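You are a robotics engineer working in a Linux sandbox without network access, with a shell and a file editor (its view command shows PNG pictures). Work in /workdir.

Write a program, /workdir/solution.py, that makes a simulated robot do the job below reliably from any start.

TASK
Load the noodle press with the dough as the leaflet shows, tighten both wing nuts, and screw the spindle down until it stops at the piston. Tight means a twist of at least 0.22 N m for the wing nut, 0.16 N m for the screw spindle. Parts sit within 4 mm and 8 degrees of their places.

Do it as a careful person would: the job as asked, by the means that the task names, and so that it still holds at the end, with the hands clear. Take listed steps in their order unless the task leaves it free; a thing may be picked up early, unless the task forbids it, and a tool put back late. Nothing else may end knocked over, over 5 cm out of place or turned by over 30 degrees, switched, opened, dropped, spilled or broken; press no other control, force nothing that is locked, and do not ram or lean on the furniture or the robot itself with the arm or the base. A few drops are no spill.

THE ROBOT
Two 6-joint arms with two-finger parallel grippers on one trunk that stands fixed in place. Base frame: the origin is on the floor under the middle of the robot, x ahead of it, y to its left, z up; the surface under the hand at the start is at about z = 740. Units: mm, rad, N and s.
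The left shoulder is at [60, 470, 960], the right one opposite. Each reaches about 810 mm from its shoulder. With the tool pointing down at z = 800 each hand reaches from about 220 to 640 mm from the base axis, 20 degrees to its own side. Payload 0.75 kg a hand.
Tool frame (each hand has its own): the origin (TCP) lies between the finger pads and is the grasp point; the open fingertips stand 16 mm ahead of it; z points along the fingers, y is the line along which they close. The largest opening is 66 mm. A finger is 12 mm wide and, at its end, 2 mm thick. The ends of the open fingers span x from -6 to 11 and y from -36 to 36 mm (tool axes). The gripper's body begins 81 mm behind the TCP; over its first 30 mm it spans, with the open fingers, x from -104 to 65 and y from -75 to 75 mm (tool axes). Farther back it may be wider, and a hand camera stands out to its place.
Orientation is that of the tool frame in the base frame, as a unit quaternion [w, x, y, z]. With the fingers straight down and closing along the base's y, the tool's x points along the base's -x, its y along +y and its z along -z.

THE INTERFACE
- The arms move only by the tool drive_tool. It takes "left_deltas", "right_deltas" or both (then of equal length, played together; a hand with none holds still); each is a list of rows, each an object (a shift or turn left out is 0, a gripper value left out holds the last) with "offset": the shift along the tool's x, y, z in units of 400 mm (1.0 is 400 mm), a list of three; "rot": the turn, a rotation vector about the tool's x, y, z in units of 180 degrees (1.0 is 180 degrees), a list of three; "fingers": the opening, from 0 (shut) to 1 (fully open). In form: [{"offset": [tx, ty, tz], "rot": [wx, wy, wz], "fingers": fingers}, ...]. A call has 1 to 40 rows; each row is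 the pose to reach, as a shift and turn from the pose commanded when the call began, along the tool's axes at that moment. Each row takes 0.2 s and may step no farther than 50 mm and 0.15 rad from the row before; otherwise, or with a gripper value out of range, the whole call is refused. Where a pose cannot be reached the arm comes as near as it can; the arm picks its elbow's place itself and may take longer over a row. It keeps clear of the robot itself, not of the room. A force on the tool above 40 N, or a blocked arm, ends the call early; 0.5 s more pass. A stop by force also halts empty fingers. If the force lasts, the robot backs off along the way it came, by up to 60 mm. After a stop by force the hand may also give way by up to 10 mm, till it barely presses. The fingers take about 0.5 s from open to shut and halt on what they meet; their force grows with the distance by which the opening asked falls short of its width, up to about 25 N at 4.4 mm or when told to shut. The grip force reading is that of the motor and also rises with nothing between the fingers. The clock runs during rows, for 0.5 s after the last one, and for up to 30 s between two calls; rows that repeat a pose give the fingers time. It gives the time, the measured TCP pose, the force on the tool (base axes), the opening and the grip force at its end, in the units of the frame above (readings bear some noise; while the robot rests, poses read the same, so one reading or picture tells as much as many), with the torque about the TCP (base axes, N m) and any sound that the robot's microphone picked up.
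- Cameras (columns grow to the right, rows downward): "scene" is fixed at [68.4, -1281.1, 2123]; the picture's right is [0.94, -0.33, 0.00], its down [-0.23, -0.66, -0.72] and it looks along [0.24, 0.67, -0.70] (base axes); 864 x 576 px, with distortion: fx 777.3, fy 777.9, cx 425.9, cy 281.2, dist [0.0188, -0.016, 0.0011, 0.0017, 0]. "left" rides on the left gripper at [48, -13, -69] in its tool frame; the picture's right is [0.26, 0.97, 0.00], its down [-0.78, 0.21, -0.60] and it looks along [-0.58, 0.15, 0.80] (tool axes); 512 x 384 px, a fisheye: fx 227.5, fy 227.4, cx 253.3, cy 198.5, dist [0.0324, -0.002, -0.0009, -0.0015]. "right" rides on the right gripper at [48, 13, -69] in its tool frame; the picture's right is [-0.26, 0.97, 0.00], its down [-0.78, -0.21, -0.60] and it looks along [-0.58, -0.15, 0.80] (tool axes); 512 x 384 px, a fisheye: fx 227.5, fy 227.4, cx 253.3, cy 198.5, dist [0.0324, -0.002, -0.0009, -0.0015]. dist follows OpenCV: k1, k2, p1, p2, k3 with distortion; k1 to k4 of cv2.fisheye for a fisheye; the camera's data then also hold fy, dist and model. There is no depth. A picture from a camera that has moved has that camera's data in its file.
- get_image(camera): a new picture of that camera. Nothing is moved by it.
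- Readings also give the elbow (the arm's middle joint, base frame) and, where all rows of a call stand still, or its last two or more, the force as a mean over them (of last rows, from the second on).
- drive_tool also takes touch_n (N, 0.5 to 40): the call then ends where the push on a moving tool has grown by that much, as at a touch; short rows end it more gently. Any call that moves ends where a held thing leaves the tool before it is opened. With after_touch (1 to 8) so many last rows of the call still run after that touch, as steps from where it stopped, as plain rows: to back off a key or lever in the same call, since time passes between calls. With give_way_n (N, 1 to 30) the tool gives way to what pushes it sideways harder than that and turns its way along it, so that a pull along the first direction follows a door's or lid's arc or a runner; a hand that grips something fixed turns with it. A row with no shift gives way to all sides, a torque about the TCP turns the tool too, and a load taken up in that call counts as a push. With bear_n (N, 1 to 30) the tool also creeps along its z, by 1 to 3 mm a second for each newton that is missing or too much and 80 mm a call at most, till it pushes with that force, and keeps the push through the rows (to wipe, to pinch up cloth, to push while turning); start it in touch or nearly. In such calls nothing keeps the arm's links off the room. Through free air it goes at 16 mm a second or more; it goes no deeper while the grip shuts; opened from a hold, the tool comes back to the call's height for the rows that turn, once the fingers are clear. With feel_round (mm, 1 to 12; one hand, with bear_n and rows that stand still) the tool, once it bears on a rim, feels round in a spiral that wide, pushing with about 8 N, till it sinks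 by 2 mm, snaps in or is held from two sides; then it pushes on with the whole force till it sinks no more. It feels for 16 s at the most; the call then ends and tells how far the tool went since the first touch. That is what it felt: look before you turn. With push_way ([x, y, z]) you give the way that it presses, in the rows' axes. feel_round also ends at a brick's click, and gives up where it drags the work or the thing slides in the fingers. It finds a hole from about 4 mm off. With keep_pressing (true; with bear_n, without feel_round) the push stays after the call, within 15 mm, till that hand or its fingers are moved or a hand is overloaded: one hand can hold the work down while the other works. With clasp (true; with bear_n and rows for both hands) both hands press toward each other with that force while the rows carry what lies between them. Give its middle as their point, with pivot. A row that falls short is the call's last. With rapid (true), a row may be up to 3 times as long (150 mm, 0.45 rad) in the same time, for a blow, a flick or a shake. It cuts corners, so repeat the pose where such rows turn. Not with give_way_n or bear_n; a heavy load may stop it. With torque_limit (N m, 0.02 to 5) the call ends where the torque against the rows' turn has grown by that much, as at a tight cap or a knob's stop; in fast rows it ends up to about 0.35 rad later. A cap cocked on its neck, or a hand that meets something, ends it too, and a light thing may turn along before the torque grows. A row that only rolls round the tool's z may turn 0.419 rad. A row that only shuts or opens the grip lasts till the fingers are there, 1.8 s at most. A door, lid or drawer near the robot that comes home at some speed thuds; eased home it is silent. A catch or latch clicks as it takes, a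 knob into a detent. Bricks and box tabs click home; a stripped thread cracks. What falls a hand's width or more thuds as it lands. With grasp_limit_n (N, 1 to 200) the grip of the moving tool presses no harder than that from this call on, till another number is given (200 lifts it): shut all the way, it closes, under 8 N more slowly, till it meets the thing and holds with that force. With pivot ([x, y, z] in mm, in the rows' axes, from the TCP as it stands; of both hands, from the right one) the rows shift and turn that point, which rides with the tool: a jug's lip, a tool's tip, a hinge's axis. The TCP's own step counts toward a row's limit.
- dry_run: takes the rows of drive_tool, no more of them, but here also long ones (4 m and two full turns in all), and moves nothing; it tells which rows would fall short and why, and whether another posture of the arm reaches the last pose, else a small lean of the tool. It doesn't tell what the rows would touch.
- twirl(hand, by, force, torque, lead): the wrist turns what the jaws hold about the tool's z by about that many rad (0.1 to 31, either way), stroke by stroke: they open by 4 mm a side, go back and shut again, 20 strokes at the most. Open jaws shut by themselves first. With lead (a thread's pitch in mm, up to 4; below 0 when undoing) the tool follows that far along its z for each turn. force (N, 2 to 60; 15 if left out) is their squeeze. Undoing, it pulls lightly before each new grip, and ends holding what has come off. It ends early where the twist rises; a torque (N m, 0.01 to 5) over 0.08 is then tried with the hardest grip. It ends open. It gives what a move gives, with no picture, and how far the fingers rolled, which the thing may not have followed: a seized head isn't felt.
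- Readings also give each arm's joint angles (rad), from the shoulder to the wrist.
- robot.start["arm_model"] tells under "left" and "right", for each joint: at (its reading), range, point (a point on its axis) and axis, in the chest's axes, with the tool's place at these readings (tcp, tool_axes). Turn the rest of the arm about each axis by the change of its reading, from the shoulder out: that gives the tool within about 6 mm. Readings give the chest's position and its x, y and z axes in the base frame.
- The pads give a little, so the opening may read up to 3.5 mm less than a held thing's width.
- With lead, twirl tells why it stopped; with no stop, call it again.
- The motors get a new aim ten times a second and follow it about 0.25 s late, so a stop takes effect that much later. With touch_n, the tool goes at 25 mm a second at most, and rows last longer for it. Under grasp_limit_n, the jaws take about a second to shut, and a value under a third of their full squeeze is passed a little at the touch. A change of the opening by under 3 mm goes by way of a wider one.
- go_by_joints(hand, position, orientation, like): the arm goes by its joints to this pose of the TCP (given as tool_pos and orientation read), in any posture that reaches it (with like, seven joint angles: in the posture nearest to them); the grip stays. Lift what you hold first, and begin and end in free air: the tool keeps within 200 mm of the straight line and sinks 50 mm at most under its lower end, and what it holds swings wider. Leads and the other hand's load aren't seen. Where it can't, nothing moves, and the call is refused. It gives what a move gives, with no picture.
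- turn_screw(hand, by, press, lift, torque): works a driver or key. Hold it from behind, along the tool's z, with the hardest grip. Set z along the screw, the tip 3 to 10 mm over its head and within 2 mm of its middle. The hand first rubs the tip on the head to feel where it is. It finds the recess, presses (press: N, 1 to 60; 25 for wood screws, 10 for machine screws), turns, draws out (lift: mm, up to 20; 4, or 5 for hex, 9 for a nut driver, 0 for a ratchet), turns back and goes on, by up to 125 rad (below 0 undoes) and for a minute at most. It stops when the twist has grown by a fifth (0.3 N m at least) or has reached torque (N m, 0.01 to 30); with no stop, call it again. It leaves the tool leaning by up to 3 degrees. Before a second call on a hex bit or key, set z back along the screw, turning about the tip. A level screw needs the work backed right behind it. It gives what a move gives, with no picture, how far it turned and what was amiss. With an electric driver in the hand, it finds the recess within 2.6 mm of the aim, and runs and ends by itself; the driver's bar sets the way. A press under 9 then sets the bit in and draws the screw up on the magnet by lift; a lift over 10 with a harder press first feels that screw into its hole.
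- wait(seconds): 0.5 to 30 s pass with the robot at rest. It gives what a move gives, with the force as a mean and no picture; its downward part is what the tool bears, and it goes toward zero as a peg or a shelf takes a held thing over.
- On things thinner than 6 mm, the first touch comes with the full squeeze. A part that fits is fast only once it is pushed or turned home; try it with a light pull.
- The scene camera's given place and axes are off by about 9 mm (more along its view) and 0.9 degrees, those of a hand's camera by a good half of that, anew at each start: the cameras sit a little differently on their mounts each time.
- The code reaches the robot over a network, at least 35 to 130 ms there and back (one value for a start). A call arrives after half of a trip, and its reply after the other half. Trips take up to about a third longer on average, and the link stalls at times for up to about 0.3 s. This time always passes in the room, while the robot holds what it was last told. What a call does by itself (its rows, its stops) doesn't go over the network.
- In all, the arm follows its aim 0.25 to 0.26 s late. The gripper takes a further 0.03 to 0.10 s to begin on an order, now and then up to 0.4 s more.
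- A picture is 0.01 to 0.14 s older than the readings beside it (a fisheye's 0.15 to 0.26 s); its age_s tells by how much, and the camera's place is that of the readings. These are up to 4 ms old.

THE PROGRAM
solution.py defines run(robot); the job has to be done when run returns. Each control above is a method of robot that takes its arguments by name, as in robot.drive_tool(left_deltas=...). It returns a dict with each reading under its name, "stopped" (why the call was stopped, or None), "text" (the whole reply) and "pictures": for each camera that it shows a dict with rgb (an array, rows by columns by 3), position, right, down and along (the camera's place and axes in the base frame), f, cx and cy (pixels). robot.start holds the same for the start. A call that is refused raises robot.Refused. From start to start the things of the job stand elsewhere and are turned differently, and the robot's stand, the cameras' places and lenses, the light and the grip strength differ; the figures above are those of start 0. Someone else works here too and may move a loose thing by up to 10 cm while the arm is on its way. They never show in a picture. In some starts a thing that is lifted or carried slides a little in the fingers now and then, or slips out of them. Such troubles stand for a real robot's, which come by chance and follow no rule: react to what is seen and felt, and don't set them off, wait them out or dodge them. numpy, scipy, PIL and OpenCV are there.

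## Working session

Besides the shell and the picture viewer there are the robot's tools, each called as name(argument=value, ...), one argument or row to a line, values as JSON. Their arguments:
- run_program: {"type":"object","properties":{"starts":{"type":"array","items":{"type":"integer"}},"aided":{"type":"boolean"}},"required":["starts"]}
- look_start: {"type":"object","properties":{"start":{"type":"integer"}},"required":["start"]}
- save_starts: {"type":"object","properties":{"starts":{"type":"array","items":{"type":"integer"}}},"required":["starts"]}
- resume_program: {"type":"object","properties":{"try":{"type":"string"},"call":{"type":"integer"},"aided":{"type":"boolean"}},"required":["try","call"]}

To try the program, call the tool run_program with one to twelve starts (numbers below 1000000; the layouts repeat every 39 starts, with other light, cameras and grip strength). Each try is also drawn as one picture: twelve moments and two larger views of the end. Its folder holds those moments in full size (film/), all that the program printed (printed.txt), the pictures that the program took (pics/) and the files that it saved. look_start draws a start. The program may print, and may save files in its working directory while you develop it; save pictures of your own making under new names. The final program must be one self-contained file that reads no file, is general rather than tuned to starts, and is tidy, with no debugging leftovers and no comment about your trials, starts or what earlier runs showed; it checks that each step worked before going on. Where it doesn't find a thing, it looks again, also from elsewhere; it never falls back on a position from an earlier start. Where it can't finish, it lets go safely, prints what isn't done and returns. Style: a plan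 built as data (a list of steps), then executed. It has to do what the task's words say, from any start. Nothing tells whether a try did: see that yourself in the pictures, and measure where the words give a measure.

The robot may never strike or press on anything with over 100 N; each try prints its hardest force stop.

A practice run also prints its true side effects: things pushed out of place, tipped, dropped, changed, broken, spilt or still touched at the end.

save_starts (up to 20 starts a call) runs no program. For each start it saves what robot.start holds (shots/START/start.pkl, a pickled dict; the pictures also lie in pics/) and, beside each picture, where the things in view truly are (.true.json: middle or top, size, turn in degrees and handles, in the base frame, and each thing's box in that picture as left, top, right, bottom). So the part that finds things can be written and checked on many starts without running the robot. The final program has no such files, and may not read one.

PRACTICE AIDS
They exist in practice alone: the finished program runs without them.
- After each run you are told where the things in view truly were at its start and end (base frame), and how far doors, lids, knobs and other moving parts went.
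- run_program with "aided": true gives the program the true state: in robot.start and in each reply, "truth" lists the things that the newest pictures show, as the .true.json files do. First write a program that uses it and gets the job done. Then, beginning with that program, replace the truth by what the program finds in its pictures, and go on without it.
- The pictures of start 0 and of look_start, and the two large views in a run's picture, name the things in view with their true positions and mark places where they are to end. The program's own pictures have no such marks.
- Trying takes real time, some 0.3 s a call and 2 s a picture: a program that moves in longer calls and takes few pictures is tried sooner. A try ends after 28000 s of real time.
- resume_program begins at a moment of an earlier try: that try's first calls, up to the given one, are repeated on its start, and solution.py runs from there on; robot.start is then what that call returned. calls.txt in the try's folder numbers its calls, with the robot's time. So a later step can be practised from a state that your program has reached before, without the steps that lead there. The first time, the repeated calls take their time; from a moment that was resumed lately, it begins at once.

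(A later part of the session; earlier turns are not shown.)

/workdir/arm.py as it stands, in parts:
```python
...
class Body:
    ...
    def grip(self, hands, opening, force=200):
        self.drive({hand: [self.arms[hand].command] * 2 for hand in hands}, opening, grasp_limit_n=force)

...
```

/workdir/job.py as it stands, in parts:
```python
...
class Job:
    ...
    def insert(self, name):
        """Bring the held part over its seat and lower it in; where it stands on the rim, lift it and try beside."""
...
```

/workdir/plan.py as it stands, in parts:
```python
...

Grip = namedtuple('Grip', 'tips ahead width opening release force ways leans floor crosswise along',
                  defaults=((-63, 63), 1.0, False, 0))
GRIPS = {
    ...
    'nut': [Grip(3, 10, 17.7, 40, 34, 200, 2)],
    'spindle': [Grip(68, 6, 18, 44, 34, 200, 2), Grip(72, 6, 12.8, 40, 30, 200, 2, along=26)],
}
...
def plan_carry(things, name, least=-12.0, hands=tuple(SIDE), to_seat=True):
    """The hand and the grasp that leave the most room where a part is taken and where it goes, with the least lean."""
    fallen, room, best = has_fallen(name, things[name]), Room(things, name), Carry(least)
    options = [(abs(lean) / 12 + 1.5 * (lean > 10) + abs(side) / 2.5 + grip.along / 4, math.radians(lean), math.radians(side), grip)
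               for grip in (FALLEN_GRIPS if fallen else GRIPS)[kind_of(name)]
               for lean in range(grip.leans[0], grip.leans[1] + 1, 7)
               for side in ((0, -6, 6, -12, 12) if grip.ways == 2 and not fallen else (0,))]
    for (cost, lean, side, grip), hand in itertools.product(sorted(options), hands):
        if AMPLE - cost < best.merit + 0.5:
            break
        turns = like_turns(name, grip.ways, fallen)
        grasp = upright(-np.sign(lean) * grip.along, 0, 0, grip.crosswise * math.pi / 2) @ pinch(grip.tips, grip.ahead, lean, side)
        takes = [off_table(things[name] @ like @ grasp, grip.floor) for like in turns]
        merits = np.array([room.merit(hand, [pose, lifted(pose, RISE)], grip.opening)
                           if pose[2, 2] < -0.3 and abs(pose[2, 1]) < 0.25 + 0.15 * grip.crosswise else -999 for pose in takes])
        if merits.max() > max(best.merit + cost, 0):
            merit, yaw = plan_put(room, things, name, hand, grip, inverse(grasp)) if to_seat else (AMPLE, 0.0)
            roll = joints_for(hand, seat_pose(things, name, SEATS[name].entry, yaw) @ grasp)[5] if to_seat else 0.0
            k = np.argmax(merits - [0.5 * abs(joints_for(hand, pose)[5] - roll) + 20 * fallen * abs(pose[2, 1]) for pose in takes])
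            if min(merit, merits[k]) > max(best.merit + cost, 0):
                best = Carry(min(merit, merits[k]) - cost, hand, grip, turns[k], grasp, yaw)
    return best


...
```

```bash
cd /workdir && cat arm.py parts.py && cat tmp/fn.sh tmp/v.py tmp/ck.py
```

```text
from geo import *
from kin import *
from est import *


# ---------------------------------------------------------------- driving the arms

OPEN, JOINT_END = 66.0, 2.93


class Trouble(Exception):
    """A step has gone wrong in a way that another try may mend."""


class Slipped(Trouble):
    """The held thing has left the fingers."""


class Misplaced(Trouble):
    """A thing is not where it should be."""


def lifted(pose, height):
    return nudge(pose, shift_of(Z * height))


def between(start, end, count):
    step = gap(end, start)
    return [nudge(start, step * (k + 1) / count) for k in range(count)]


def rows_needed(start, end, shift=45.0, spin=0.14):
    step = gap(end, start)
    return math.ceil(max(np.linalg.norm(step[:3]) / shift, np.linalg.norm(step[3:]) / spin, 1e-6))


class Arm:
    """One arm's last order, and how its soft joints sag under its weight and stick, in mrad."""

    SAG = np.array([0, 10.0, 11.1, 31.7, 14.0, -13.0])
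    FRICTION, FRICTION_BY_LOAD = np.array([4.6, 2.9, 3.4, 0.7, 1.0, 5.2]), np.array([0, 4.8, 3.7, 12.3, 6.6, 28.0])

    def __init__(self, hand, reply):
        self.hand, self.trim, self.adrift = hand, np.zeros(6), True
        self.command = read_pose(reply, hand)
        self.aim, self.way = joints_for(hand, self.command), np.zeros(6)

    def order(self, joints):
        """The pose to command so that the joints, coming from the last aim, end at these readings."""
        joints = np.clip(self.aim + wrap(joints - self.aim), -JOINT_END, JOINT_END)
        self.way, self.aim = np.clip(self.way + (joints - self.aim) / 0.003, -1, 1), joints
        tool, points, axes = chain(self.hand, joints)
        load = np.sum(np.cross(Z, carry(tool, (-15, 0, -105)) - points) * axes, axis=1) / 300
        load[1] += 0.8 * np.cross(Z, points[2] - points[1]) @ axes[1] / 300
        lag = (self.FRICTION + self.FRICTION_BY_LOAD * np.abs(load)) * self.way - self.SAG * load
        return chain(self.hand, joints + self.trim + lag / 1000)[0]

    def halt(self, before, after):
        """Guess the command that a stop leaves: the arm stays as far from it as it was before the call."""
        self.aim, self.adrift = joints_for(self.hand, after), True
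        self.command = chain(self.hand, self.aim + joints_for(self.hand, self.command) - joints_for(self.hand, before))[0]


class Body:
    """The robot, moved and read in true poses."""

    def __init__(self, robot, estimate):
        self.robot, self.estimate, self.reply = robot, estimate, robot.start
        self.arms = {hand: Arm(hand, robot.start) for hand in SIDE}
        self.first_views = {hand: self.view_of(hand, robot.start) for hand in SIDE}

    def tool(self, hand):
        return self.estimate.tool(hand, read_joints(self.reply, hand), read_pose(self.reply, hand))

    def aimed(self, hand):
        return chain(hand, self.arms[hand].aim + self.estimate.offsets(hand))[0]

    def width(self, hand):
        return self.reply[hand + '_grip_width']

    def force(self, hand):
        return np.linalg.norm(self.reply[hand + '_force'])

    def view_of(self, hand, reply):
        picture = Picture(reply['pictures'][hand])
        return View(hand, picture, read_joints(self.reply, hand), read_pose(self.reply, hand), self.width(hand))

    def look(self, hand):
        return self.view_of(hand, self.robot.get_image(camera=hand))

    def imagine(self, hand, pose):
        """A view as it would be from a true pose, but for the picture's colours."""
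        joints = joints_for(hand, pose) - self.estimate.offsets(hand)
        return View(hand, self.first_views[hand].picture, joints, chain(hand, joints)[0], self.width(hand))

    def anchor(self, hand):
        """Give the arm an absolute order for where it stands, since rows only ever tell it changes."""
        arm = self.arms[hand]
        command = arm.order(joints_for(hand, read_pose(self.reply, hand)))
        self.reply = self.robot.go_by_joints(
            hand=hand, position=command[:3, 3].tolist(), like=self.reply[hand + '_joint angles'],
            orientation=np.roll(Rotation.from_matrix(command[:3, :3]).as_quat(), 1).tolist())
        arm.command, arm.adrift = command, False

    def drive(self, commands, opening=None, **options):
        """Send each hand's list of commanded poses as rows; gives whether a limit on the torque ended them."""
        for first in range(0, max(map(len, commands.values())), 40):
            for hand, poses in commands.items():
                steps = [inverse(self.arms[hand].command) @ pose for pose in poses[first:first + 40]]
                options[hand + '_deltas'] = [
                    {'offset': np.round(step[:3, 3] / 400, 9).tolist(), 'rot': np.round(turn_of(step) / math.pi, 9).tolist(),
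                     **({} if opening is None else {'fingers': min(opening / OPEN, 1.0)})} for step in steps]
            before, self.reply = self.reply, self.robot.drive_tool(**options)
            stopped = self.reply['stopped']
            for hand, poses in commands.items():
                arm, last = self.arms[hand], poses[first:first + 40][-1]
                if hand + ' hand out of reach' in self.reply['text']:
                    arm.adrift = True
                    if np.linalg.norm(gap(read_pose(self.reply, hand), last)[:3]) > 30:
                        stopped = stopped or 'the %s hand falls short' % hand
                if stopped:
                    arm.halt(read_pose(before, hand), read_pose(self.reply, hand))
                else:
                    arm.command = last
            if stopped and 'torque grew' in stopped:
                return True
            if stopped:
                raise (Slipped if 'left the tool' in stopped else Trouble)(stopped)
        return False

    def follow(self, paths, opening=None, **options):
        """Take each hand through its list of true poses, a row for each."""
        commands = {hand: [self.arms[hand].command] for hand in paths}
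        for poses in zip(*paths.values()):
            orders = {hand: self.arms[hand].order(joints_for(hand, pose) - self.estimate.offsets(hand))
                      for hand, pose in zip(paths, poses)}
            count = max(rows_needed(commands[hand][-1], order) for hand, order in orders.items())
            for hand, order in orders.items():
                commands[hand] += between(commands[hand][-1], order, count)
        self.drive({hand: poses[1:] for hand, poses in commands.items()}, opening, **options)

    def line(self, hand, end, pace=15.0, opening=None):
        start = self.aimed(hand)
        self.follow({hand: between(start, end, rows_needed(start, end, pace, 0.1)) + [end]}, opening)

    def alight(self, hand, end, hop=10.0):
        """Come down to a pose from a little above, which takes up the joints' play alike each time; gives the miss."""
        start, top = self.aimed(hand), lifted(end, hop)
        down = between(top, end, max(4, math.ceil(hop / 4)))
        self.follow({hand: between(start, top, rows_needed(start, top, 12.0, 0.1)) + [top] + down + [end]})
        return gap(self.tool(hand), end)

    def learn(self, hand, share=0.5):
        """Allow for a share of what the arm, at rest in free air, falls short of its aim."""
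        arm = self.arms[hand]
        short = np.clip(arm.aim - joints_for(hand, read_pose(self.reply, hand)), -0.015, 0.015)
        arm.trim = np.clip(arm.trim + share * short, -0.014, 0.014)

    def settle(self, hand, end, across, upward, hop=10.0):
        """Alight until the miss is within these bounds, or nearly enough after some tries, or the hand rests on something."""
        for count in range(6):
            miss, slack = self.alight(hand, end, hop if count == 0 else 10.0), 1 + 0.15 * count
            if (math.hypot(*miss[:2]) < across * slack and abs(miss[2]) < upward * slack) or self.reply[hand + '_force'][2] > 11:
                break
            self.learn(hand)
        return miss

    def grip(self, hands, opening, force=200):
        self.drive({hand: [self.arms[hand].command] * 2 for hand in hands}, opening, grasp_limit_n=force)

    def roll(self, hand, angle, pace=0.4, **options):
        """Turn the last joint alone, clockwise as seen along the fingers."""
        arm, count = self.arms[hand], int(abs(angle) / pace) + 1
        arm.aim = arm.aim - SIDE[hand] * angle * np.eye(6)[5]
        return self.drive({hand: [arm.command @ upright(0, 0, 0, angle * (k + 1) / count) for k in range(count)]}, **options)
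from geo import *
from kin import *


# ---------------------------------------------------------------- shapes, each with its origin under its middle

STUD_SPACING, LEDGE, RING_TOP, SHOULDER, STUD_TOP = 58.0, 83.0, 97.1, 181.0, 208.0


def stand_shape():
    solids = [Tube(IRON, (0, 0, LEDGE), (0, 0, RING_TOP), 39.56, 27.77, rims=(1,), count=(60, 3)),
              Tube(IRON, (0, 0, 77.7), (0, 0, LEDGE), 39.56, 21.5, count=(60, 2))]
    for k in (-1, 1):
        y = k * STUD_SPACING
        solids += [Tube(POST, (0, y, 94.6), (0, y, SHOULDER), 6.95, rims=(1,), count=(16, 16)),
                   Tube(STEEL, (0, y, SHOULDER), (0, y, STUD_TOP), 3.6, rims=(1,), count=(12, 8)),
                   box(IRON, (-10.5, k * 36, 82.2), (10.5, k * 67.3, 94.6), (4, 6, 2))]
    for k in range(3):
        out = turn(Z * k * 2 * math.pi / 3) @ X
        knee = out * 59.9 + Z * 74.7
        solids += [Ball(IRON, out * 96.7 + Z * 6.8, 14.5), Ball(IRON, knee, 7.1, 0),
                   Tube(IRON, out * 36 + Z * 84.3, knee, 7.1, rims=(), count=(8, 5)),
                   Tube(IRON, knee, out * 96.7 + Z * 13.9, 7.1, rims=(), count=(8, 18))]
    return solids


def bar_shape():
    solids = [Tube(BRASS, (0, 0, 0), (0, 0, 20), 12.35, 7.1, rims=(1,), count=(32, 2))]
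    for k in (-1, 1):
        solids += [Tube(BRASS, (k * STUD_SPACING, 0, 0), (k * STUD_SPACING, 0, 14), 12.86, 4.84, count=(32, 2)),
                   box(BRASS, (k * 7.2, -12.86, 0), (k * 52, 12.86, 14), (14, 0, 0))]
    return solids


def nut_shape(top):
    solids = [Tube(top, (0, 0, 11.7), (0, 0, 11.9), 7.85, 4.35, rims=(1,), count=(28, 0)),
              Tube(STEEL, (0, 0, 1), (0, 0, 11.7), 7.85, 4.35, rims=(), count=(8, 0)),
              Tube(STEEL, (0, 0, 0), (0, 0, 1), 9.9, 4.35, rims=(0,), count=(28, 0))]
    outline = ((8, 0), (20.15, 16.4), (16.15, 23.7), (12.25, 23.7), (11.35, 22), (7.6, 13.2))
    lines = [(face + k, face + k + 1, count) for face in (0, 6) for k, count in enumerate((4, 2, 0, 0, 5))]
    for k in (-1, 1):
        solids += [Hull(STEEL, [(k * x, y, z) for y in (-1.8, 1.8) for x, z in outline], lines),
                   box(top, (k * 12.25, -1.8, 23.7), (k * 16.15, 1.8, 24), (2, 2, 0))]
    return solids


def spindle_shape():
    return [Tube(STEEL, (0, 0, 0), (0, 0, 68), 6.0, rims=(0,), count=(16, 16)),
            Tube(STEEL, (0, 0, 68), (0, 0, 89.6), 9.2, rims=(1,), count=(30, 5)),
            *(Tube(WOOD, (k * 9, 0, 81), (k * 50, 0, 81), 6.4, rims=(1,), count=(16, 20)) for k in (-1, 1))]


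def fingers_shape(width):
    solids = []
    for k in (-1, 1):
        corners = [(-0.9, -0.14, 15.3), (9.05, -0.14, 15.3), (-0.9, 1.36, 15.3), (9.05, 1.36, 15.3),
                   (-23.1, 6, -45), (21.55, 6, -45), (-23.1, 22, -45), (21.55, 27.4, -45)]
        inner = width / 2
        solids += [Hull(FINGER, [(x, k * (inner + y), z) for x, y, z in corners], [(0, 1, 8), (0, 4, 30), (3, 7, 30), (1, 3, 1)]),
                   Tube(FINGER, (17.6, k * (inner + 7.1), -50.3), (17.6, k * (inner + 25.4), -50.3), 10.25, count=(40, 10)),
                   box(FINGER, (-22, k * (inner + 8), -85), (22, k * (inner + 24), -52))]
    return solids


SHAPES = {
    'stand': stand_shape(),
    'disc': [Tube(BRASS, (0, 0, 0), (0, 0, 4), 26.5, count=(60, 2))],
    'barrel': [Tube(BRASS, (0, 0, 0), (0, 0, 69.8), 26.8, 24.95, count=(60, 16))],
    'dough': [Tube(DOUGH, (0, 0, 0), (0, 0, 41), 22.1, count=(50, 12))],
    'piston': [Tube(BRASS, (0, 0, 0), (0, 0, 7), 24.1, count=(60, 2)),
               Tube(BRASS, (0, 0, 7), (0, 0, 42.9), 8.9, rims=(1,), count=(24, 10))],
    'bar': bar_shape(),
    'nut': nut_shape(SHINE),
    'spindle': spindle_shape(),
    'block': [box(WOOD, (-60.3, -35.3, 0), (60.3, 35.3, 22), (20, 12, 3))],
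    'saucer': [Tube(SHINE, (0, 0, 0), (0, 0, 10), 51.5, rims=(1,), count=(60, 0))],
    'leaflet': [Hull(DOUGH, [(x, y, z) for y in (-210, 210) for x, z in ((-96.5, 0), (75, 265), (-94, 0))],
                     [(0, 3, 60), (0, 1, 30), (3, 4, 30)])],
}
IN_SHADE = {**SHAPES, 'nut': nut_shape(STEEL)}
MARKS = {**SHAPES, 'nut': nut_shape(SHINE)[:2] + nut_shape(SHINE)[3:],
         'leaflet': [box(SHINE, (-96.5, -210, 0), (-60, 210, 4)),
                     *(box(DOUGH, (-96.5, k * 180, 0), (-70, k * 210, 4)) for k in (-1, 1))]}


def kind_of(name):
    return name.split()[0]


def skin(solids, pitch=5.0):
    """Points all over the surface of some solids."""
    points = []
    for solid in solids:
        if isinstance(solid, Tube):
            u, v = across(solid.axis)
            angles = np.linspace(0, 2 * math.pi, max(8, int(2 * math.pi * solid.radius / pitch)), endpoint=False)[:, None]
            ring = solid.radius * (np.cos(angles) * u + np.sin(angles) * v)
            points += [ring + centre for centre in np.linspace(solid.a, solid.b, int(solid.length / pitch) + 2)]
        elif isinstance(solid, Ball):
            points.append(solid.centre + solid.radius * unit(lattice(*[(shift_of(way), 1, 4) for way in (X, Y, Z)])[:, :3]))
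        else:
            points += [np.linspace(a, b, int(np.linalg.norm(a - b) / pitch) + 2)
                       for a, b in itertools.combinations(solid.corners, 2)]
    points = np.vstack(points)
    return points[np.unique(np.round(points / (0.4 * pitch)), axis=0, return_index=True)[1]]


SKINS = {kind: skin(solids) for kind, solids in SHAPES.items()}
STANDING = frame(Z * TABLE)
RESTS = {
    'stand': [(upright(0, 0, TABLE, k * 2 * math.pi / 3 - 1), 2 * math.pi / 3) for k in range(3)],
    'leaflet': [(upright(0, 0, TABLE, -0.6), 1.2)],
    'block': [(STANDING, math.pi)],
    'saucer': [(STANDING, 0)],
    'disc': [(frame(Z * (TABLE + 40)), 0)],
    'barrel': [(STANDING, 0)],
    'dough': [(STANDING, 0)],
    'piston': [(STANDING, 0)],
    'bar': [(STANDING, math.pi)],
    'nut': [(STANDING, math.pi)],
    'spindle': [(STANDING, math.pi)],
}
ROUND = ('disc', 'barrel', 'dough', 'piston', 'saucer')


def toppled(kind, tilt):
    """How a part lies on the table when its axis leans by that many degrees."""
    pose = frame(axes=turn(X * math.radians(tilt)))
    points = carry(pose, SKINS[kind])
    return frame(np.r_[-points[:, :2].mean(axis=0), TABLE - points[:, 2].min()]) @ pose


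FALLEN = {
    'disc': [(STANDING, 0)],
    'barrel': [(toppled('barrel', 90), math.pi)],
    'dough': [(upright(0, 0, 0, k * math.pi / 8) @ toppled('dough', 90), 0) for k in range(8)],
    'piston': [(toppled('piston', 112), 2 * math.pi)],
    'nut': [(upright(0, 0, 0, k * math.pi / 6) @ toppled('nut', 90), 0) for k in range(12)],
    'spindle': [(toppled('spindle', 87), 2 * math.pi)],
}


def has_fallen(name, pose):
    return tilt_of(pose) > 1 or (name == 'disc' and pose[2, 3] < TABLE + 10)
p () 
{ 
    echo "== $1";
    awk -v a=$2 -v b=$3 '{n=substr($1,2)+0} n>=a&&n<=b' runs/$1/trace.txt | cut -c1-${4:-150}
}
"""v.py RUN ck pic[,pic..] [scale] [crop] : draw the checkpoint's things over the pictures"""
import sys; sys.path.insert(0,'/workdir/tmp')
from ck import *
from dv import draw, sheet
run,k=sys.argv[1],int(sys.argv[2]); V=views(run); j=ck(run,k); w=j.world; ims=[]
sc=float(sys.argv[4]) if len(sys.argv)>4 else 1.3; crop=[int(x) for x in sys.argv[5].split(',')] if len(sys.argv)>5 else None
for p in sys.argv[3].split(','):
    v=V[int(p)-1]; back=inverse(j.estimate.camera(v)); items=[]
    for name,pose in w.things().items():
        if name=='stand': items.append((Edges(v.picture,SHAPES[kind_of(name)],back@pose,w.scene(v,name)).pixels,(255,0,0)))
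    items.append((Edges(v.picture,fingers_shape(v.width),inverse(j.estimate.mount(v.hand))).pixels,(0,255,0)))
    ims.append(draw(v.picture,items,sc,crop))
sheet(ims,2)
"""load a dev checkpoint offline"""
import sys,pickle; sys.path.insert(0,'/workdir')
import job as J
from job import *
import geo,kin,est,parts,arm,find,world,plan
np.set_printoptions(precision=1, suppress=True, linewidth=220)
DEG=np.array([1,1,1,57.3,57.3,57.3])
class Un(pickle.Unpickler):
    def persistent_load(s,n): return None if n=='SPY' else getattr(J,n)
def ck(run,k): return Un(open(f'/workdir/runs/{run}/ck{k}.pkl','rb')).load()[0]
def log(run):
    L=pickle.load(open(f'/workdir/runs/{run}/log.pkl','rb'))
    for n,kw,r in L:
        for p in (r.get('pictures') or {}).values():
            if p['rgb'].ndim<3: p['rgb']=cv2.imdecode(p['rgb'],1)
    return L
def views(run):
    out=[]; last=None
    for n,kw,r in log(run):
        if 'left_tool_pos' in r: last=r
        if n=='get_image':
            h=kw['camera']; v=View(h,Picture(r['pictures'][h]),read_joints(last,h),read_pose(last,h),last[h+'_grip_width']); v.truth=r.get('truth'); out.append(v)
    return out
```

```bash
cd /workdir && ls runs | tail -15 && grep -n "STEP 12" -A60 runs/039_start92/trace.txt | cut -c1-190 | head -100
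```

```text
038_start81
038_start82
038_start83
039_start105
039_start109
039_start110
039_start114
039_start121
039_start85
039_start88
039_start89
039_start92
039_start93
039_start94
039_start96
319:#378 t682 STEP 12 set the spindle into the bar
320-#378 t682  plan spindle left merit 3.2 lean -36 side -10 yaw 100
321-#383 t695   sight spindle p79 0.72 [518.6 256.3] 155.8 d [0.  0.1] TRUE [517.0, 253.0] z0.0 yaw-25.0 tilt0
322-#384 t698   alight hop30 [ 0.5  1.2  1.1  0.1 -0.2  0.2] F [1.0, -0.5, 3.2]
323-#385 t698   sight spindle p80 0.67 [518.5 256.7] 156.0 d [-0.1  0.4] TRUE [517.0, 253.0] z0.0 yaw-25.0 tilt0
324-#386 t700   grip [(18.3, 24.6)] F [[-0.6, 0.9, 2.1]]
325-#388 t701   held spindle p81 0.61 0.64 0.6  d [ 0.7  1.5 -0.4  0.9 -0.2 -1.2]  tilt 0.6 TRUE [518.0, 255.0] z33.0 yaw-23.0 tilt6
326-#391 t713   held spindle p82 0.12 0.62 0.63 MOVED d [ 4.3  1.   0.6  3.1  1.8 -3.9]  tilt 2.6 TRUE [393.0, -94.0] z226.0 yaw-77.0 tilt10
327-#391 t713   sight stand p82 0.70 [392.1 -94.3] 0.8 d [ 1.  -0.1] 
328-#392 t715   alight hop10 [ 1.3  0.8 -1.3  0.3  0.2  0.1] F [7.6, -13.0, 1.3]
329-#393 t715   held spindle p83 0.61 0.62 0.63  d [-0.   0.  -0.1  0.  -0.   0. ]  tilt 0.4 TRUE [393.0, -93.0] z209.0 yaw-77.0 tilt9
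330-#393 t715   sight stand p83 0.64 [392.  -94.6] 1.1 d [-0.1 -0.3] 
331-#394 t718   alight hop15 [ 0.4  0.6  4.4 -0.4 -0.2  0.2] F [2.1, -3.5, -0.4]
332-#396 t721   alight hop15 [ 0.9  0.5  4.4 -0.1 -0.2  0.3] F [5.1, -11.0, 2.8]
333-#398 t724   alight hop15 [ 0.   0.2  4.2 -0.3 -0.1  0.2] F [5.9, -11.8, 3.3]
334-#400 t727   alight hop10 [-2.2 -0.8 -1.  -0.   0.3  0.1] F [6.2, -12.9, 1.8]
335-#401 t727   held spindle p84 0.63 0.64 0.65  d [-0.1 -0.  -0.1  0.  -0.1 -0. ]  tilt 0.2 TRUE [390.0, -95.0] z210.0 yaw-76.0 tilt9
336-#401 t727   sight stand p84 0.74 [392.1 -94.7] 1.0 d [ 0.1 -0.1] 
337-#402 t729   alight hop15 [-0.6 -0.2  4.3 -0.5 -0.4  0.1] F [6.2, -10.8, 3.2]
338-#404 t732   alight hop15 [-0.7 -0.6  4.3 -0.1 -0.3 -0.2] F [6.7, -11.5, 2.4]
339-#406 t735   alight hop15 [-0.8 -0.5  4.5 -0.4 -0.3 -0.2] F [5.7, -9.7, 1.2]
340-#408 t738   alight hop10 [ 0.2  0.  -0.8 -0.1 -0.1  0. ] F [6.9, -12.7, 2.3]
341-#409 t738   held spindle p85 0.65 0.65 0.67  d [-0.1  0.  -0.   0.1 -0.1 -0.1]  tilt 0.3 TRUE [392.0, -95.0] z210.0 yaw-76.0 tilt9
342-#409 t738   sight stand p85 0.73 [392.2 -95. ] 0.8 d [ 0.1 -0.3] 
343-#410 t741   alight hop15 [-0.6 -0.4  4.3 -0.1 -0.1  0. ] F [6.2, -12.0, 4.1]
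344-#412 t744   alight hop15 [ 2.6  1.8  1.8 -0.1 -0.3  0.3] F [7.5, -11.5, 2.1]
345-#413 t744   held spindle p86 0.61 0.62 0.63  d [-0.1  0.   0.   0.1 -0.  -0.1]  tilt 0.6 TRUE [396.0, -91.0] z197.0 yaw-76.0 tilt10
346-#415 t746 TEXT heard: thud
347-#417 t748   sight stand p87 0.67 [392.4 -93.9] 0.9 d [0.2 1. ] 
348-#417 t748   rider spindle p87 0.12 0.11 0.15 NONE tilt 0.3 TRUE [407.0, -38.0] z-7.0 yaw88.0 tilt87
349-#420 t756   sight stand p88 0.76 [392.4 -94.7] 1.2 d [-0.  -0.8] 
350-#420 t756   rider spindle p88 0.1 0.15 0.16 NONE tilt 0.4 TRUE [407.0, -38.0] z-7.0 yaw88.0 tilt87
351-#422 t760   sight stand p89 0.78 [391.6 -93.9] 1.1 d [-0.8  0.8] 
352-#422 t760   rider spindle p89 0.19 0.21 0.19 NONE tilt 0.4 TRUE [407.0, -38.0] z-7.0 yaw88.0 tilt87
353-#424 t767   sight stand p90 0.75 [391.8 -94.7] 1.2 d [ 0.2 -0.8] 
354-#424 t767   rider spindle p90 0.07 0.09 0.1 NONE tilt 0.5 TRUE [407.0, -38.0] z-7.0 yaw88.0 tilt87
355-#424 t767 RECOVER the spindle is not where it was
356-#432 t787  find spindle False
357-#458 t829   sight spindle p105 0.71 [367.7 -32.5] 89.3 d [-1.2 -7.5] TRUE [407.0, -38.0] z-7.0 yaw88.0 tilt87
358-#458 t829   sight spindle p105 0.71 [367.1 -33.1] 89.6 d [-0.6 -0.5] TRUE [407.0, -38.0] z-7.0 yaw88.0 tilt87
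359-#458 t829   sight spindle p105 0.78 [366.9 -35.7] 88.8 d [-0.2 -2.7] TRUE [407.0, -38.0] z-7.0 yaw88.0 tilt87
360-#458 t829  find spindle True
361-#458 t829 RECOVER there is no room to take hold of the spindle
362-#458 t829 RECOVER there is no room to take hold of the spindle
363-#458 t829 RECOVER there is no room to take hold of the spindle
364-#458 t829 RECOVER there is no room to take hold of the spindle
365-#458 t829 RECOVER there is no room to take hold of the spindle
366-#458 t829 FAILED there is no room to take hold of the spindle
```

```bash
cd /workdir && for f in runs/03[3-9]_*/trace.txt; do awk -v f=$f '/ plan /{ if ($0 !~ /side -?0 /) {p=$0; want=2} else want=0 } want&&/held/{ print f, p; print "      ", $0; want-- }' $f; done | sed 's/runs\///;s/\/trace.txt//' | cut -c1-170 | head -90
```

```text
034_start51 #107 t209  plan bar right merit 3.5 lean 0 side 12 yaw 0
       #116 t230   held bar p43 0.54 0.58 0.75 MOVED d [ 0.1  0.4 -2.  -7.   0.6 -0.4]  tilt 5.6 TRUE [617.0, -166.0] z22.0 yaw112.0 tilt9
034_start51 #107 t209  plan bar right merit 3.5 lean 0 side 12 yaw 0
       #118 t234   held bar p44 0.63 0.66 0.63  d [-0.2 -0.2  0.1 -0.1 -0.1  0. ]  tilt 0.4 TRUE [361.0, -403.0] z32.0 yaw89.0 tilt3
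034_start68 #136 t264  plan bar right merit 5.3 lean -21 side 6 yaw -90
       #148 t287   held bar p51 0.68 0.69 0.68  d [ 0.5 -0.2  0.   0.  -0.4 -0. ]  tilt 1.2 TRUE [655.0, -241.0] z24.0 yaw-91.0 tilt1
034_start68 #136 t264  plan bar right merit 5.3 lean -21 side 6 yaw -90
       #150 t291   held bar p52 0.65 0.67 0.68  d [ 0.5 -0.2  0.1  0.  -0.6 -0. ]  tilt 0.9 TRUE [431.0, -141.0] z226.0 yaw-91.0 tilt1
035_start41 #387 t708  plan spindle left merit 5.4 lean -35 side 5 yaw 140
       #399 t730   held spindle p83 0.54 0.55 0.57  d [ 0.7  0.2 -0.6 -0.1 -0.   0.2]  tilt 0.2 TRUE [543.0, 249.0] z36.0 yaw-27.0 tilt1
035_start41 #387 t708  plan spindle left merit 5.4 lean -35 side 5 yaw 140
       #402 t742   held spindle p84 0.65 0.68 0.68  d [ 0.6  0.3  0.5 -0.   0.2  0. ]  tilt 0.2 TRUE [373.0, -101.0] z225.0 yaw-40.0 tilt2
035_start68 #169 t318  plan bar right merit 5.2 lean -21 side 6 yaw -90
       #189 t357   held bar p59 0.66 0.65 0.67  d [ 0.3 -0.2 -0.8 -0.3 -0.1  0.7]  tilt 1.7 TRUE [650.0, -240.0] z21.0 yaw-91.0 tilt1
035_start68 #169 t318  plan bar right merit 5.2 lean -21 side 6 yaw -90
       #192 t362   held bar p60 0.65 0.66 0.64  d [ 0.2 -0.2 -0.8 -0.3 -0.3  0.7]  tilt 1.1 TRUE [454.0, -123.0] z245.0 yaw-92.0 tilt1
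036_start56 #159 t284  plan nut 1 right merit 4.7 lean -35 side 5 yaw -90
       #167 t300   held nut 1 p60 0.42 0.64 0.57 MOVED d [-1.  -0.9  3.7 -3.5  4.2  5. ]  tilt 5.0 TRUE [342.0, -149.0] z34.0 yaw-87.0 tilt5
036_start56 #159 t284  plan nut 1 right merit 4.7 lean -35 side 5 yaw -90
       #169 t303   held nut 1 p61 0.61 0.61 0.67  d [-0.2 -0.1  0.1 -0.1 -0.1  0.1]  tilt 0.2 TRUE [339.0, -2.0] z232.0 yaw-84.0 tilt7
036_start56 #261 t479  plan nut 2 right merit 8.7 lean 0 side 6 yaw 60
       #270 t491   held nut 2 p73 0.45 0.53 0.64 MOVED d [-0.8  0.2  0.3 -5.2 -1.4 -0.1]  tilt 5.5 TRUE [357.0, -209.0] z36.0 yaw18.0 tilt6
036_start56 #261 t479  plan nut 2 right merit 8.7 lean 0 side 6 yaw 60
       #272 t495   held nut 2 p74 0.65 0.68 0.67  d [ 0.1  0.  -0.1 -0.1  0.3 -0.1]  tilt 0.3 TRUE [339.0, -118.0] z231.0 yaw60.0 tilt1
036_start72 #130 t242  plan bar right merit 7.1 lean 0 side -6 yaw 90
       #139 t263   held bar p49 0.64 0.63 0.63  d [-0.  -0.2 -0.3  0.2 -0.2 -0.6]  tilt 0.8 TRUE [597.0, -177.0] z25.0 yaw-48.0 tilt0
036_start72 #130 t242  plan bar right merit 7.1 lean 0 side -6 yaw 90
       #141 t267   held bar p50 0.54 0.59 0.57  d [-0.  -0.3 -0.2  0.2 -0.3 -0.8]  tilt 1.1 TRUE [397.0, -99.0] z229.0 yaw-79.0 tilt0
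036_start72 #258 t495  plan nut 2 right merit 8.7 lean 0 side 6 yaw 60
       #267 t509   held nut 2 p69 0.41 0.6 0.55 MOVED d [ 0.3 -0.5  0.6 -0.5 -1.7  5.1]  tilt 1.7 TRUE [332.0, -219.0] z33.0 yaw24.0 tilt5
036_start72 #258 t495  plan nut 2 right merit 8.7 lean 0 side 6 yaw 60
       #269 t515   held nut 2 p70 0.39 0.43 0.41 NONE tilt 0.2 TRUE [406.0, -155.0] z231.0 yaw-102.0 tilt5
036_start77 #143 t283  plan bar right merit 7.0 lean -14 side 6 yaw -90
       #153 t304   held bar p52 0.69 0.69 0.68  d [ 0.9  0.1 -0.7 -0.1  0.5  0.2]  tilt 1.0 TRUE [498.0, -209.0] z28.0 yaw-152.0 tilt2
036_start77 #143 t283  plan bar right merit 7.0 lean -14 side 6 yaw -90
       #155 t310   held bar p53 0.64 0.65 0.68  d [ 0.8 -0.1 -0.3 -0.   0.2  0.1]  tilt 1.2 TRUE [373.0, -133.0] z235.0 yaw90.0 tilt3
039_start105 #176 t323  plan nut 1 right merit 8.1 lean 0 side 6 yaw -60
       #184 t342   held nut 1 p63 0.28 0.31 0.36 NONE tilt 0.4 TRUE [323.0, -254.0] z-4.0 yaw0.0 tilt118
039_start105 #219 t420  plan nut 1 right merit 5.1 lean -0 side -48 yaw 0
       #228 t439   held nut 1 p79 0.49 0.57 0.59 MOVED d [ 0.1  0.1 -0.6 -4.  -2.4  3. ]  tilt 87.7 TRUE [324.0, -255.0] z36.0 yaw1.0 tilt90
039_start110 #279 t529  plan nut 2 right merit 3.8 lean -14 side 6 yaw 120
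       #288 t545   held nut 2 p74 0.62 0.65 0.59  d [ 0.   0.   0.  -0.1 -0.   0.2]  tilt 0.2 TRUE [350.0, -146.0] z34.0 yaw-141.0 tilt3
039_start110 #279 t529  plan nut 2 right merit 3.8 lean -14 side 6 yaw 120
       #290 t549   held nut 2 p75 0.57 0.66 0.75 MOVED d [ 0.3  0.2 -0.3 -1.5 -1.  -1.9]  tilt 2.4 TRUE [430.0, -153.0] z232.0 yaw136.0 tilt3
039_start114 #264 t483  plan nut 2 right merit 4.7 lean 0 side -12 yaw 60
       #273 t500   held nut 2 p72 0.35 0.43 0.61 MOVED d [-0.4 -1.6  1.   8.2  4.7 -0.7]  tilt 9.7 TRUE [435.0, -127.0] z35.0 yaw59.0 tilt10
039_start114 #264 t483  plan nut 2 right merit 4.7 lean 0 side -12 yaw 60
       #275 t508   held nut 2 p73 0.44 0.61 0.63 MOVED d [-0.8  0.1 -0.2  0.3 -6.9 -0.1]  tilt 7.2 TRUE [346.0, -116.0] z233.0 yaw-121.0 tilt5
039_start88 #357 t678  plan spindle left merit 3.4 lean -49 side 4 yaw 140
       #372 t707   held spindle p82 0.65 0.76 0.75 MOVED d [-1.4 -0.1 -2.  -1.2 -1.3  1.3]  tilt 1.0 TRUE [724.0, 238.0] z34.0 yaw22.0 tilt0
039_start88 #357 t678  plan spindle left merit 3.4 lean -49 side 4 yaw 140
       #374 t712   held spindle p83 0.61 0.65 0.69  d [ 0.2 -0.1  0.7  0.1  0.2  0.1]  tilt 0.5 TRUE [346.0, -123.0] z243.0 yaw-41.0 tilt1
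039_start92 #130 t240  plan bar right merit 6.0 lean 7 side 6 yaw 90
       #139 t258   held bar p48 0.63 0.67 0.72  d [-0.3 -0.4 -0.5 -0.1  0.4  0. ]  tilt 1.0 TRUE [293.0, -61.0] z29.0 yaw-78.0 tilt5
039_start92 #130 t240  plan bar right merit 6.0 lean 7 side 6 yaw 90
       #141 t266   held bar p49 0.55 0.63 0.68 MOVED d [ 0.  -0.1 -0.9 -1.7  0.9  0.2]  tilt 2.1 TRUE [391.0, -101.0] z226.0 yaw89.0 tilt6
039_start92 #378 t682  plan spindle left merit 3.2 lean -36 side -10 yaw 100
       #388 t701   held spindle p81 0.61 0.64 0.6  d [ 0.7  1.5 -0.4  0.9 -0.2 -1.2]  tilt 0.6 TRUE [518.0, 255.0] z33.0 yaw-23.0 tilt6
039_start92 #378 t682  plan spindle left merit 3.2 lean -36 side -10 yaw 100
       #391 t713   held spindle p82 0.12 0.62 0.63 MOVED d [ 4.3  1.   0.6  3.1  1.8 -3.9]  tilt 2.6 TRUE [393.0, -94.0] z226.0 yaw-77.0 tilt10
039_start93 #351 t643  plan spindle left merit -5.2 lean -43 side 9 yaw 140
       #362 t662   held spindle p81 0.64 0.65 0.66  d [ 0.9 -0.8  0.1  0.2  0.3  0.1]  tilt 0.4 TRUE [660.0, 56.0] z35.0 yaw9.0 tilt0
039_start93 #351 t643  plan spindle left merit -5.2 lean -43 side 9 yaw 140
       #364 t666   held spindle p82 0.57 0.57 0.53  d [ 0.5 -0.3 -0.1  0.2  0.  -0.2]  tilt 0.3 TRUE [406.0, -107.0] z226.0 yaw-37.0 tilt0
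```

```bash
cd /workdir && cat tmp/p.py tmp/sp.py
```

```text
import sys; sys.path.insert(0,'/workdir')
from off import *
from plan import *
def layout(s):
    T=truths(f'x_start{s}'); T={k.replace('nut','nut '):v for k,v in T.items()}
    if 'leaflet' in T: T['leaflet']=T['leaflet']@upright(0,0,0,math.pi/2)
    if 'block' not in T:
        c=(T['disc'][:3,3]+T['spindle'][:3,3])/2; d=T['disc'][:3,3]-c; T['block']=upright(c[0],c[1],740,math.atan2(d[1],d[0]))
    return T
def desc(p):
    if p.hand is None: return 'NONE'
    z=p.grasp[:3,2]; return f"{p.hand[0]}{p.merit:.0f}/{math.degrees(math.atan2(z[0],-z[2])):.0f}"+(f"s{math.degrees(z[1]):.0f}" if abs(z[1])>.01 else '')+'H'*(p.grip.along>0)
def load(T,n):
    p=plan_carry(T,n); o=desc(p)
    if p.hand:
        take=off_table(T[n]@p.turn@p.grasp,p.grip.floor); park=pointing((330,SIDE[p.hand]*380,1050),0); g=p.grip
        put=seat_pose(T,n,SEATS[n].entry+25,p.yaw)@p.grasp
        try:
            r1=plan_route(Room(T),p.hand,park,lifted(take,RISE),g.opening)
            r2=plan_route(Room(T,n),p.hand,lifted(take,RISE),put,g.width,carry(inverse(p.grasp),SKINS[kind_of(n)]))
            o+=f'({len(r2)},{max(q[2,3] for q in r2)-put[2,3]:.0f})'
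        except Trouble as e: o+='(NOROUTE)'
    T[n]=seat_pose(T,n,SEATS[n].rest,p.yaw or 0); return o
if __name__=='__main__':
  for s in map(int,sys.argv[1:]):
    T=layout(s); t=time.time(); o=[str(s)]; R_=['disc','barrel','dough','piston']; home=T['stand']
    if plan_carry(T,'disc').merit<0:
        c=plan_disc_spot(T,home[0,3]-234); o.append('S'+str(c and (gap(c[1],c[0])*[1,1,1,57,57,57]).round()[[0,1,5]]))
        if c: T['stand']=c[1]
    for n in R_: o.append(load(T,n))
    t1=time.time(); rest=['bar','nut 1','nut 2','spindle']; edge=home[0,3]-234; c,bl=plan_work_spot(T,R_,edge); t2=time.time()
    if c:
        for n in bl:
            p=plan_carry(T,n,hands=['right'],to_seat=False); pl=next(free_places(T,n,'right',inverse(pinch(3,10,0)),edge,400,swept(c)))[0]; o.append(f"[{n} {desc(p)} {None if pl is None else pl[:2,3].round()}]"); T[n]=pl
        o.append(f"| {len(c)} {c[-1][0,3]-home[0,3]:.0f},{c[-1][1,3]-home[1,3]:.0f},{yaw_of(c[-1])*57.3:.0f} |"); T=with_stand_at(T,R_,c[-1])
        for n in rest: o.append(load(T,n))
        T['nut 1'][2,3]-=7;T['nut 2'][2,3]-=7;T['spindle'][2,3]-=11
        o.append('' if plan_holds(T,R_+rest,[c[-1],home]) else 'NOHOME')
    else: o.append('NO SPOT')
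    print(' '.join(o),f't {t1-t:.0f} {t2-t1:.0f} {time.time()-t2:.0f}',flush=True)
import sys; sys.path.insert(0,'/workdir'); sys.path.insert(0,'/workdir/tmp')
from p import *
for s in map(int,sys.argv[1:]):
    T=layout(s); R_=['disc','barrel','dough','piston']
    for n in R_: T[n]=seat_pose(T,n,SEATS[n].rest,0)
    c,bl=plan_work_spot(T,R_,T['stand'][0,3]-234); print(s,'spindle',T['spindle'][:2,3],round(yaw_of(T['spindle'])*57.3),'stand',T['stand'][:2,3],'->',c[-1][:2,3],bl)
    T=with_stand_at(T,R_,c[-1])
    for n in SMALL_PARTS: T[n]=seat_pose(T,n,SEATS[n].rest,math.pi/2)
    for ts in (False,True):
        p=plan_carry(T,'spindle',to_seat=ts); print('  ',desc(p))
        if p.hand:
            take=T['spindle']@p.turn@p.grasp; put=seat_pose(T,'spindle',193,p.yaw)@p.grasp; room=Room(T,'spindle')
            print('     take',joints_for(p.hand,take).round(2),round(stretch(p.hand,take)),round(room.round_hand(p.hand,take,44),1),'put',joints_for(p.hand,put).round(2),round(stretch(p.hand,put)),round(room.round_hand(p.hand,put,34),1))
```

```bash
cd /workdir && python3 - <<'E'
import sys
sys.path.insert(0,'tmp'); from sub import sub
sub('plan.py',"""Grip = namedtuple('Grip', 'tips ahead width opening release force ways leans floor crosswise along',
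                  defaults=((-63, 63), 1.0, False, 0))""","""Grip = namedtuple('Grip', 'tips ahead width opening release force ways leans floor crosswise along sides',
                  defaults=((-63, 63), 1.0, False, 0, (0,)))""")
sub('plan.py',"Grip(72, 6, 12.8, 40, 30, 200, 2, along=26)]","Grip(72, 6, 12.8, 40, 30, 200, 2, along=26, sides=range(-18, 19, 6))]")
sub('plan.py',"""               for lean in range(grip.leans[0], grip.leans[1] + 1, 7)
               for side in ((0, -6, 6, -12, 12) if grip.ways == 2 and not fallen else (0,))]""","""               for lean in range(grip.leans[0], grip.leans[1] + 1, 7) for side in grip.sides]""")
E
(python3 tmp/p.py $(seq 0 19) > tmp/pa.txt &  python3 tmp/p.py $(seq 20 38) > tmp/pb.txt; wait); cat tmp/pa.txt tmp/pb.txt | sed 's/.*| \(.*\) | /\1 | /' | paste <(cat tmp/pa.txt tmp/pb.txt | cut -d' ' -f1) - | cut -c1-150
```

```text
0	2 -140,-120,0 | r12/0(15,1) r11/0(15,0) r9/-28(13,12) l6/35(16,0)  t 3 2 1
1	2 -100,-100,0 | r12/0(12,1) r11/-7(17,0) r12/0(13,2) l8/-42(40,0)  t 2 0 0
2	2 -140,-120,0 | r12/0(12,1) r11/0(17,0) r12/0(12,0) l0/28H(16,0)  t 3 6 0
3	2 -140,-160,0 | r12/0(16,0) r11/-7(17,8) r12/0(12,0) l8/-42(45,0)  t 2 1 0
4	2 -60,-40,0 | r12/0(19,2) r11/-7(12,2) r12/0(12,2) l7/28(14,3)  t 3 0 0
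5	2 -100,-100,0 | r10/-7(39,2) r11/-7(13,12) r12/0(16,2) l8/-35(17,1)  t 2 0 0
6	2 -80,-100,14 | r10/-14(12,1) r11/0(17,12) r12/0(18,3) l8/-42(45,-0)  t 2 0 1
7	2 -100,-100,0 | r12/0(12,2) r11/-7(18,0) r12/0(20,2) l8/-35(46,0)  t 2 0 0
8	2 -100,-120,0 | r12/0(17,4) r11/0(17,3) r12/0(14,3) l9/-21(31,2)  t 2 0 0
9	2 -100,-100,0 | r12/0(19,0) r11/-14(16,0) r12/0(19,3) l7/35(16,0)  t 4 0 1
10	2 -140,-160,0 | r12/0(17,0) r9/-28(14,30) r12/0(12,2) l0/-49H(18,0)  t 2 2 1
11	2 -80,-100,14 | r12/0(13,8) r11/0(13,10) r12/0(13,1) l7/-49(16,0)  t 2 0 1
12	2 -140,-160,0 | r12/0(16,0) r11/-7(11,0) r11/-7(23,7) l8/-35(17,-0)  t 2 2 1
13	2 -140,-160,0 | r12/0(13,2) r11/-7(16,3) r12/0(12,7) l8/-35(17,-0)  t 2 1 0
14	2 -120,-100,0 | r12/0(21,1) r11/0(14,15) r12/0(15,2) l7/28(16,0)  t 2 5 0
15	2 -60,-80,0 | r12/0(17,0) r11/0(14,3) r12/0(14,2) l-5/-50s8H(13,0)  t 2 4 0
16	2 -60,-40,-14 | r12/0(13,2) r11/-7(18,9) r12/0(12,2) l7/-49(15,1)  t 2 0 1
17	2 -100,-60,14 | r12/0(16,2) r10/-21(12,7) r12/0(13,1) l10/-21(17,2)  t 2 1 0
18	2 -100,-100,0 | r10/-14(35,3) r11/0(17,-0) r12/0(12,0) l7/-56(49,2)  t 2 1 1
19	2 -100,-100,0 | r12/0(22,0) r11/-14(20,0) r12/0(12,1) l7/-56(44,5)  t 2 0 1
20	2 -80,-80,0 | r12/0(12,1) r11/-7(15,-0) r12/0(12,0) l9/-28(14,3)  t 2 0 0
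21	2 -60,-40,0 | r12/0(12,1) r11/-7(20,9) r12/0(13,1) l9/-35(44,0)  t 3 0 0
22	2 -100,-100,0 | r12/0(15,2) r11/-7(13,2) r12/0(12,1) l8/-35(46,0)  t 2 0 0
23	2 -120,-140,0 | r12/0(12,2) r9/-7(39,3) r12/0(13,2) l9/-28(18,0)  t 2 2 0
24	2 -120,-140,0 | r12/0(13,8) r11/-7(13,2) r12/0(20,0) l9/-35(42,-0)  t 2 0 0
25	2 -100,-100,0 | r12/0(12,2) r11/0(23,16) r12/0(12,1) l7/-56(48,1)  t 2 0 1
26	2 -100,-200,0 | r11/0(12,2) r11/-7(16,3) r12/0(12,1) l8/-35(24,0)  t 2 2 0
27	2 -120,-40,-14 | r12/0(18,3) r11/0(20,25) r12/0(12,0) l-0/35H(15,0)  t 3 8 1
28	2 -100,-100,0 | r12/0(18,0) r7/0(13,10) r12/0(14,2) l8/-35(44,0)  t 2 0 0
29	2 -140,-160,0 | r12/0(16,0) r11/0(15,15) r12/0(13,0) l6/-56(17,-0)  t 3 7 0
30	2 -140,-140,0 | r12/0(13,2) r9/-28(13,-0) r12/0(12,0) l9/-28(16,0)  t 2 1 0
31	2 -120,-80,14 | r12/0(14,0) r10/-14(43,7) r12/0(12,1) l9/-28(43,0)  t 3 1 1
32	2 -60,-260,14 | r12/0(14,2) r7/21(16,3) r12/0(12,1) l6/-63(18,1)  t 2 3 1
33	2 -80,-140,14 | r12/0(14,2) r10/7(14,3) r12/0(31,1) l7/-56(16,1)  t 3 2 1
34	2 -140,-200,0 | r10/-21(11,3) r5/-14(15,0) r12/0(18,2) l7/-56(48,0)  t 2 0 1
35	2 -140,-160,0 | r12/0(18,8) r9/-28(12,25) r12/0(11,2) l6/-63(18,0)  t 2 0 1
36	2 -140,-80,0 | r12/0(14,1) r9/7(21,0) r12/0(13,1) l9/-28(14,3)  t 2 1 0
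37	2 -120,-140,0 | r11/-7(13,3) r11/-7(16,3) r12/0(11,10) l7/28(18,0)  t 2 2 0
38	2 -100,-100,0 | r4/-14(21,30) r11/0(15,11) r12/0(12,2) l7/-56(49,2)  t 2 0 1
```

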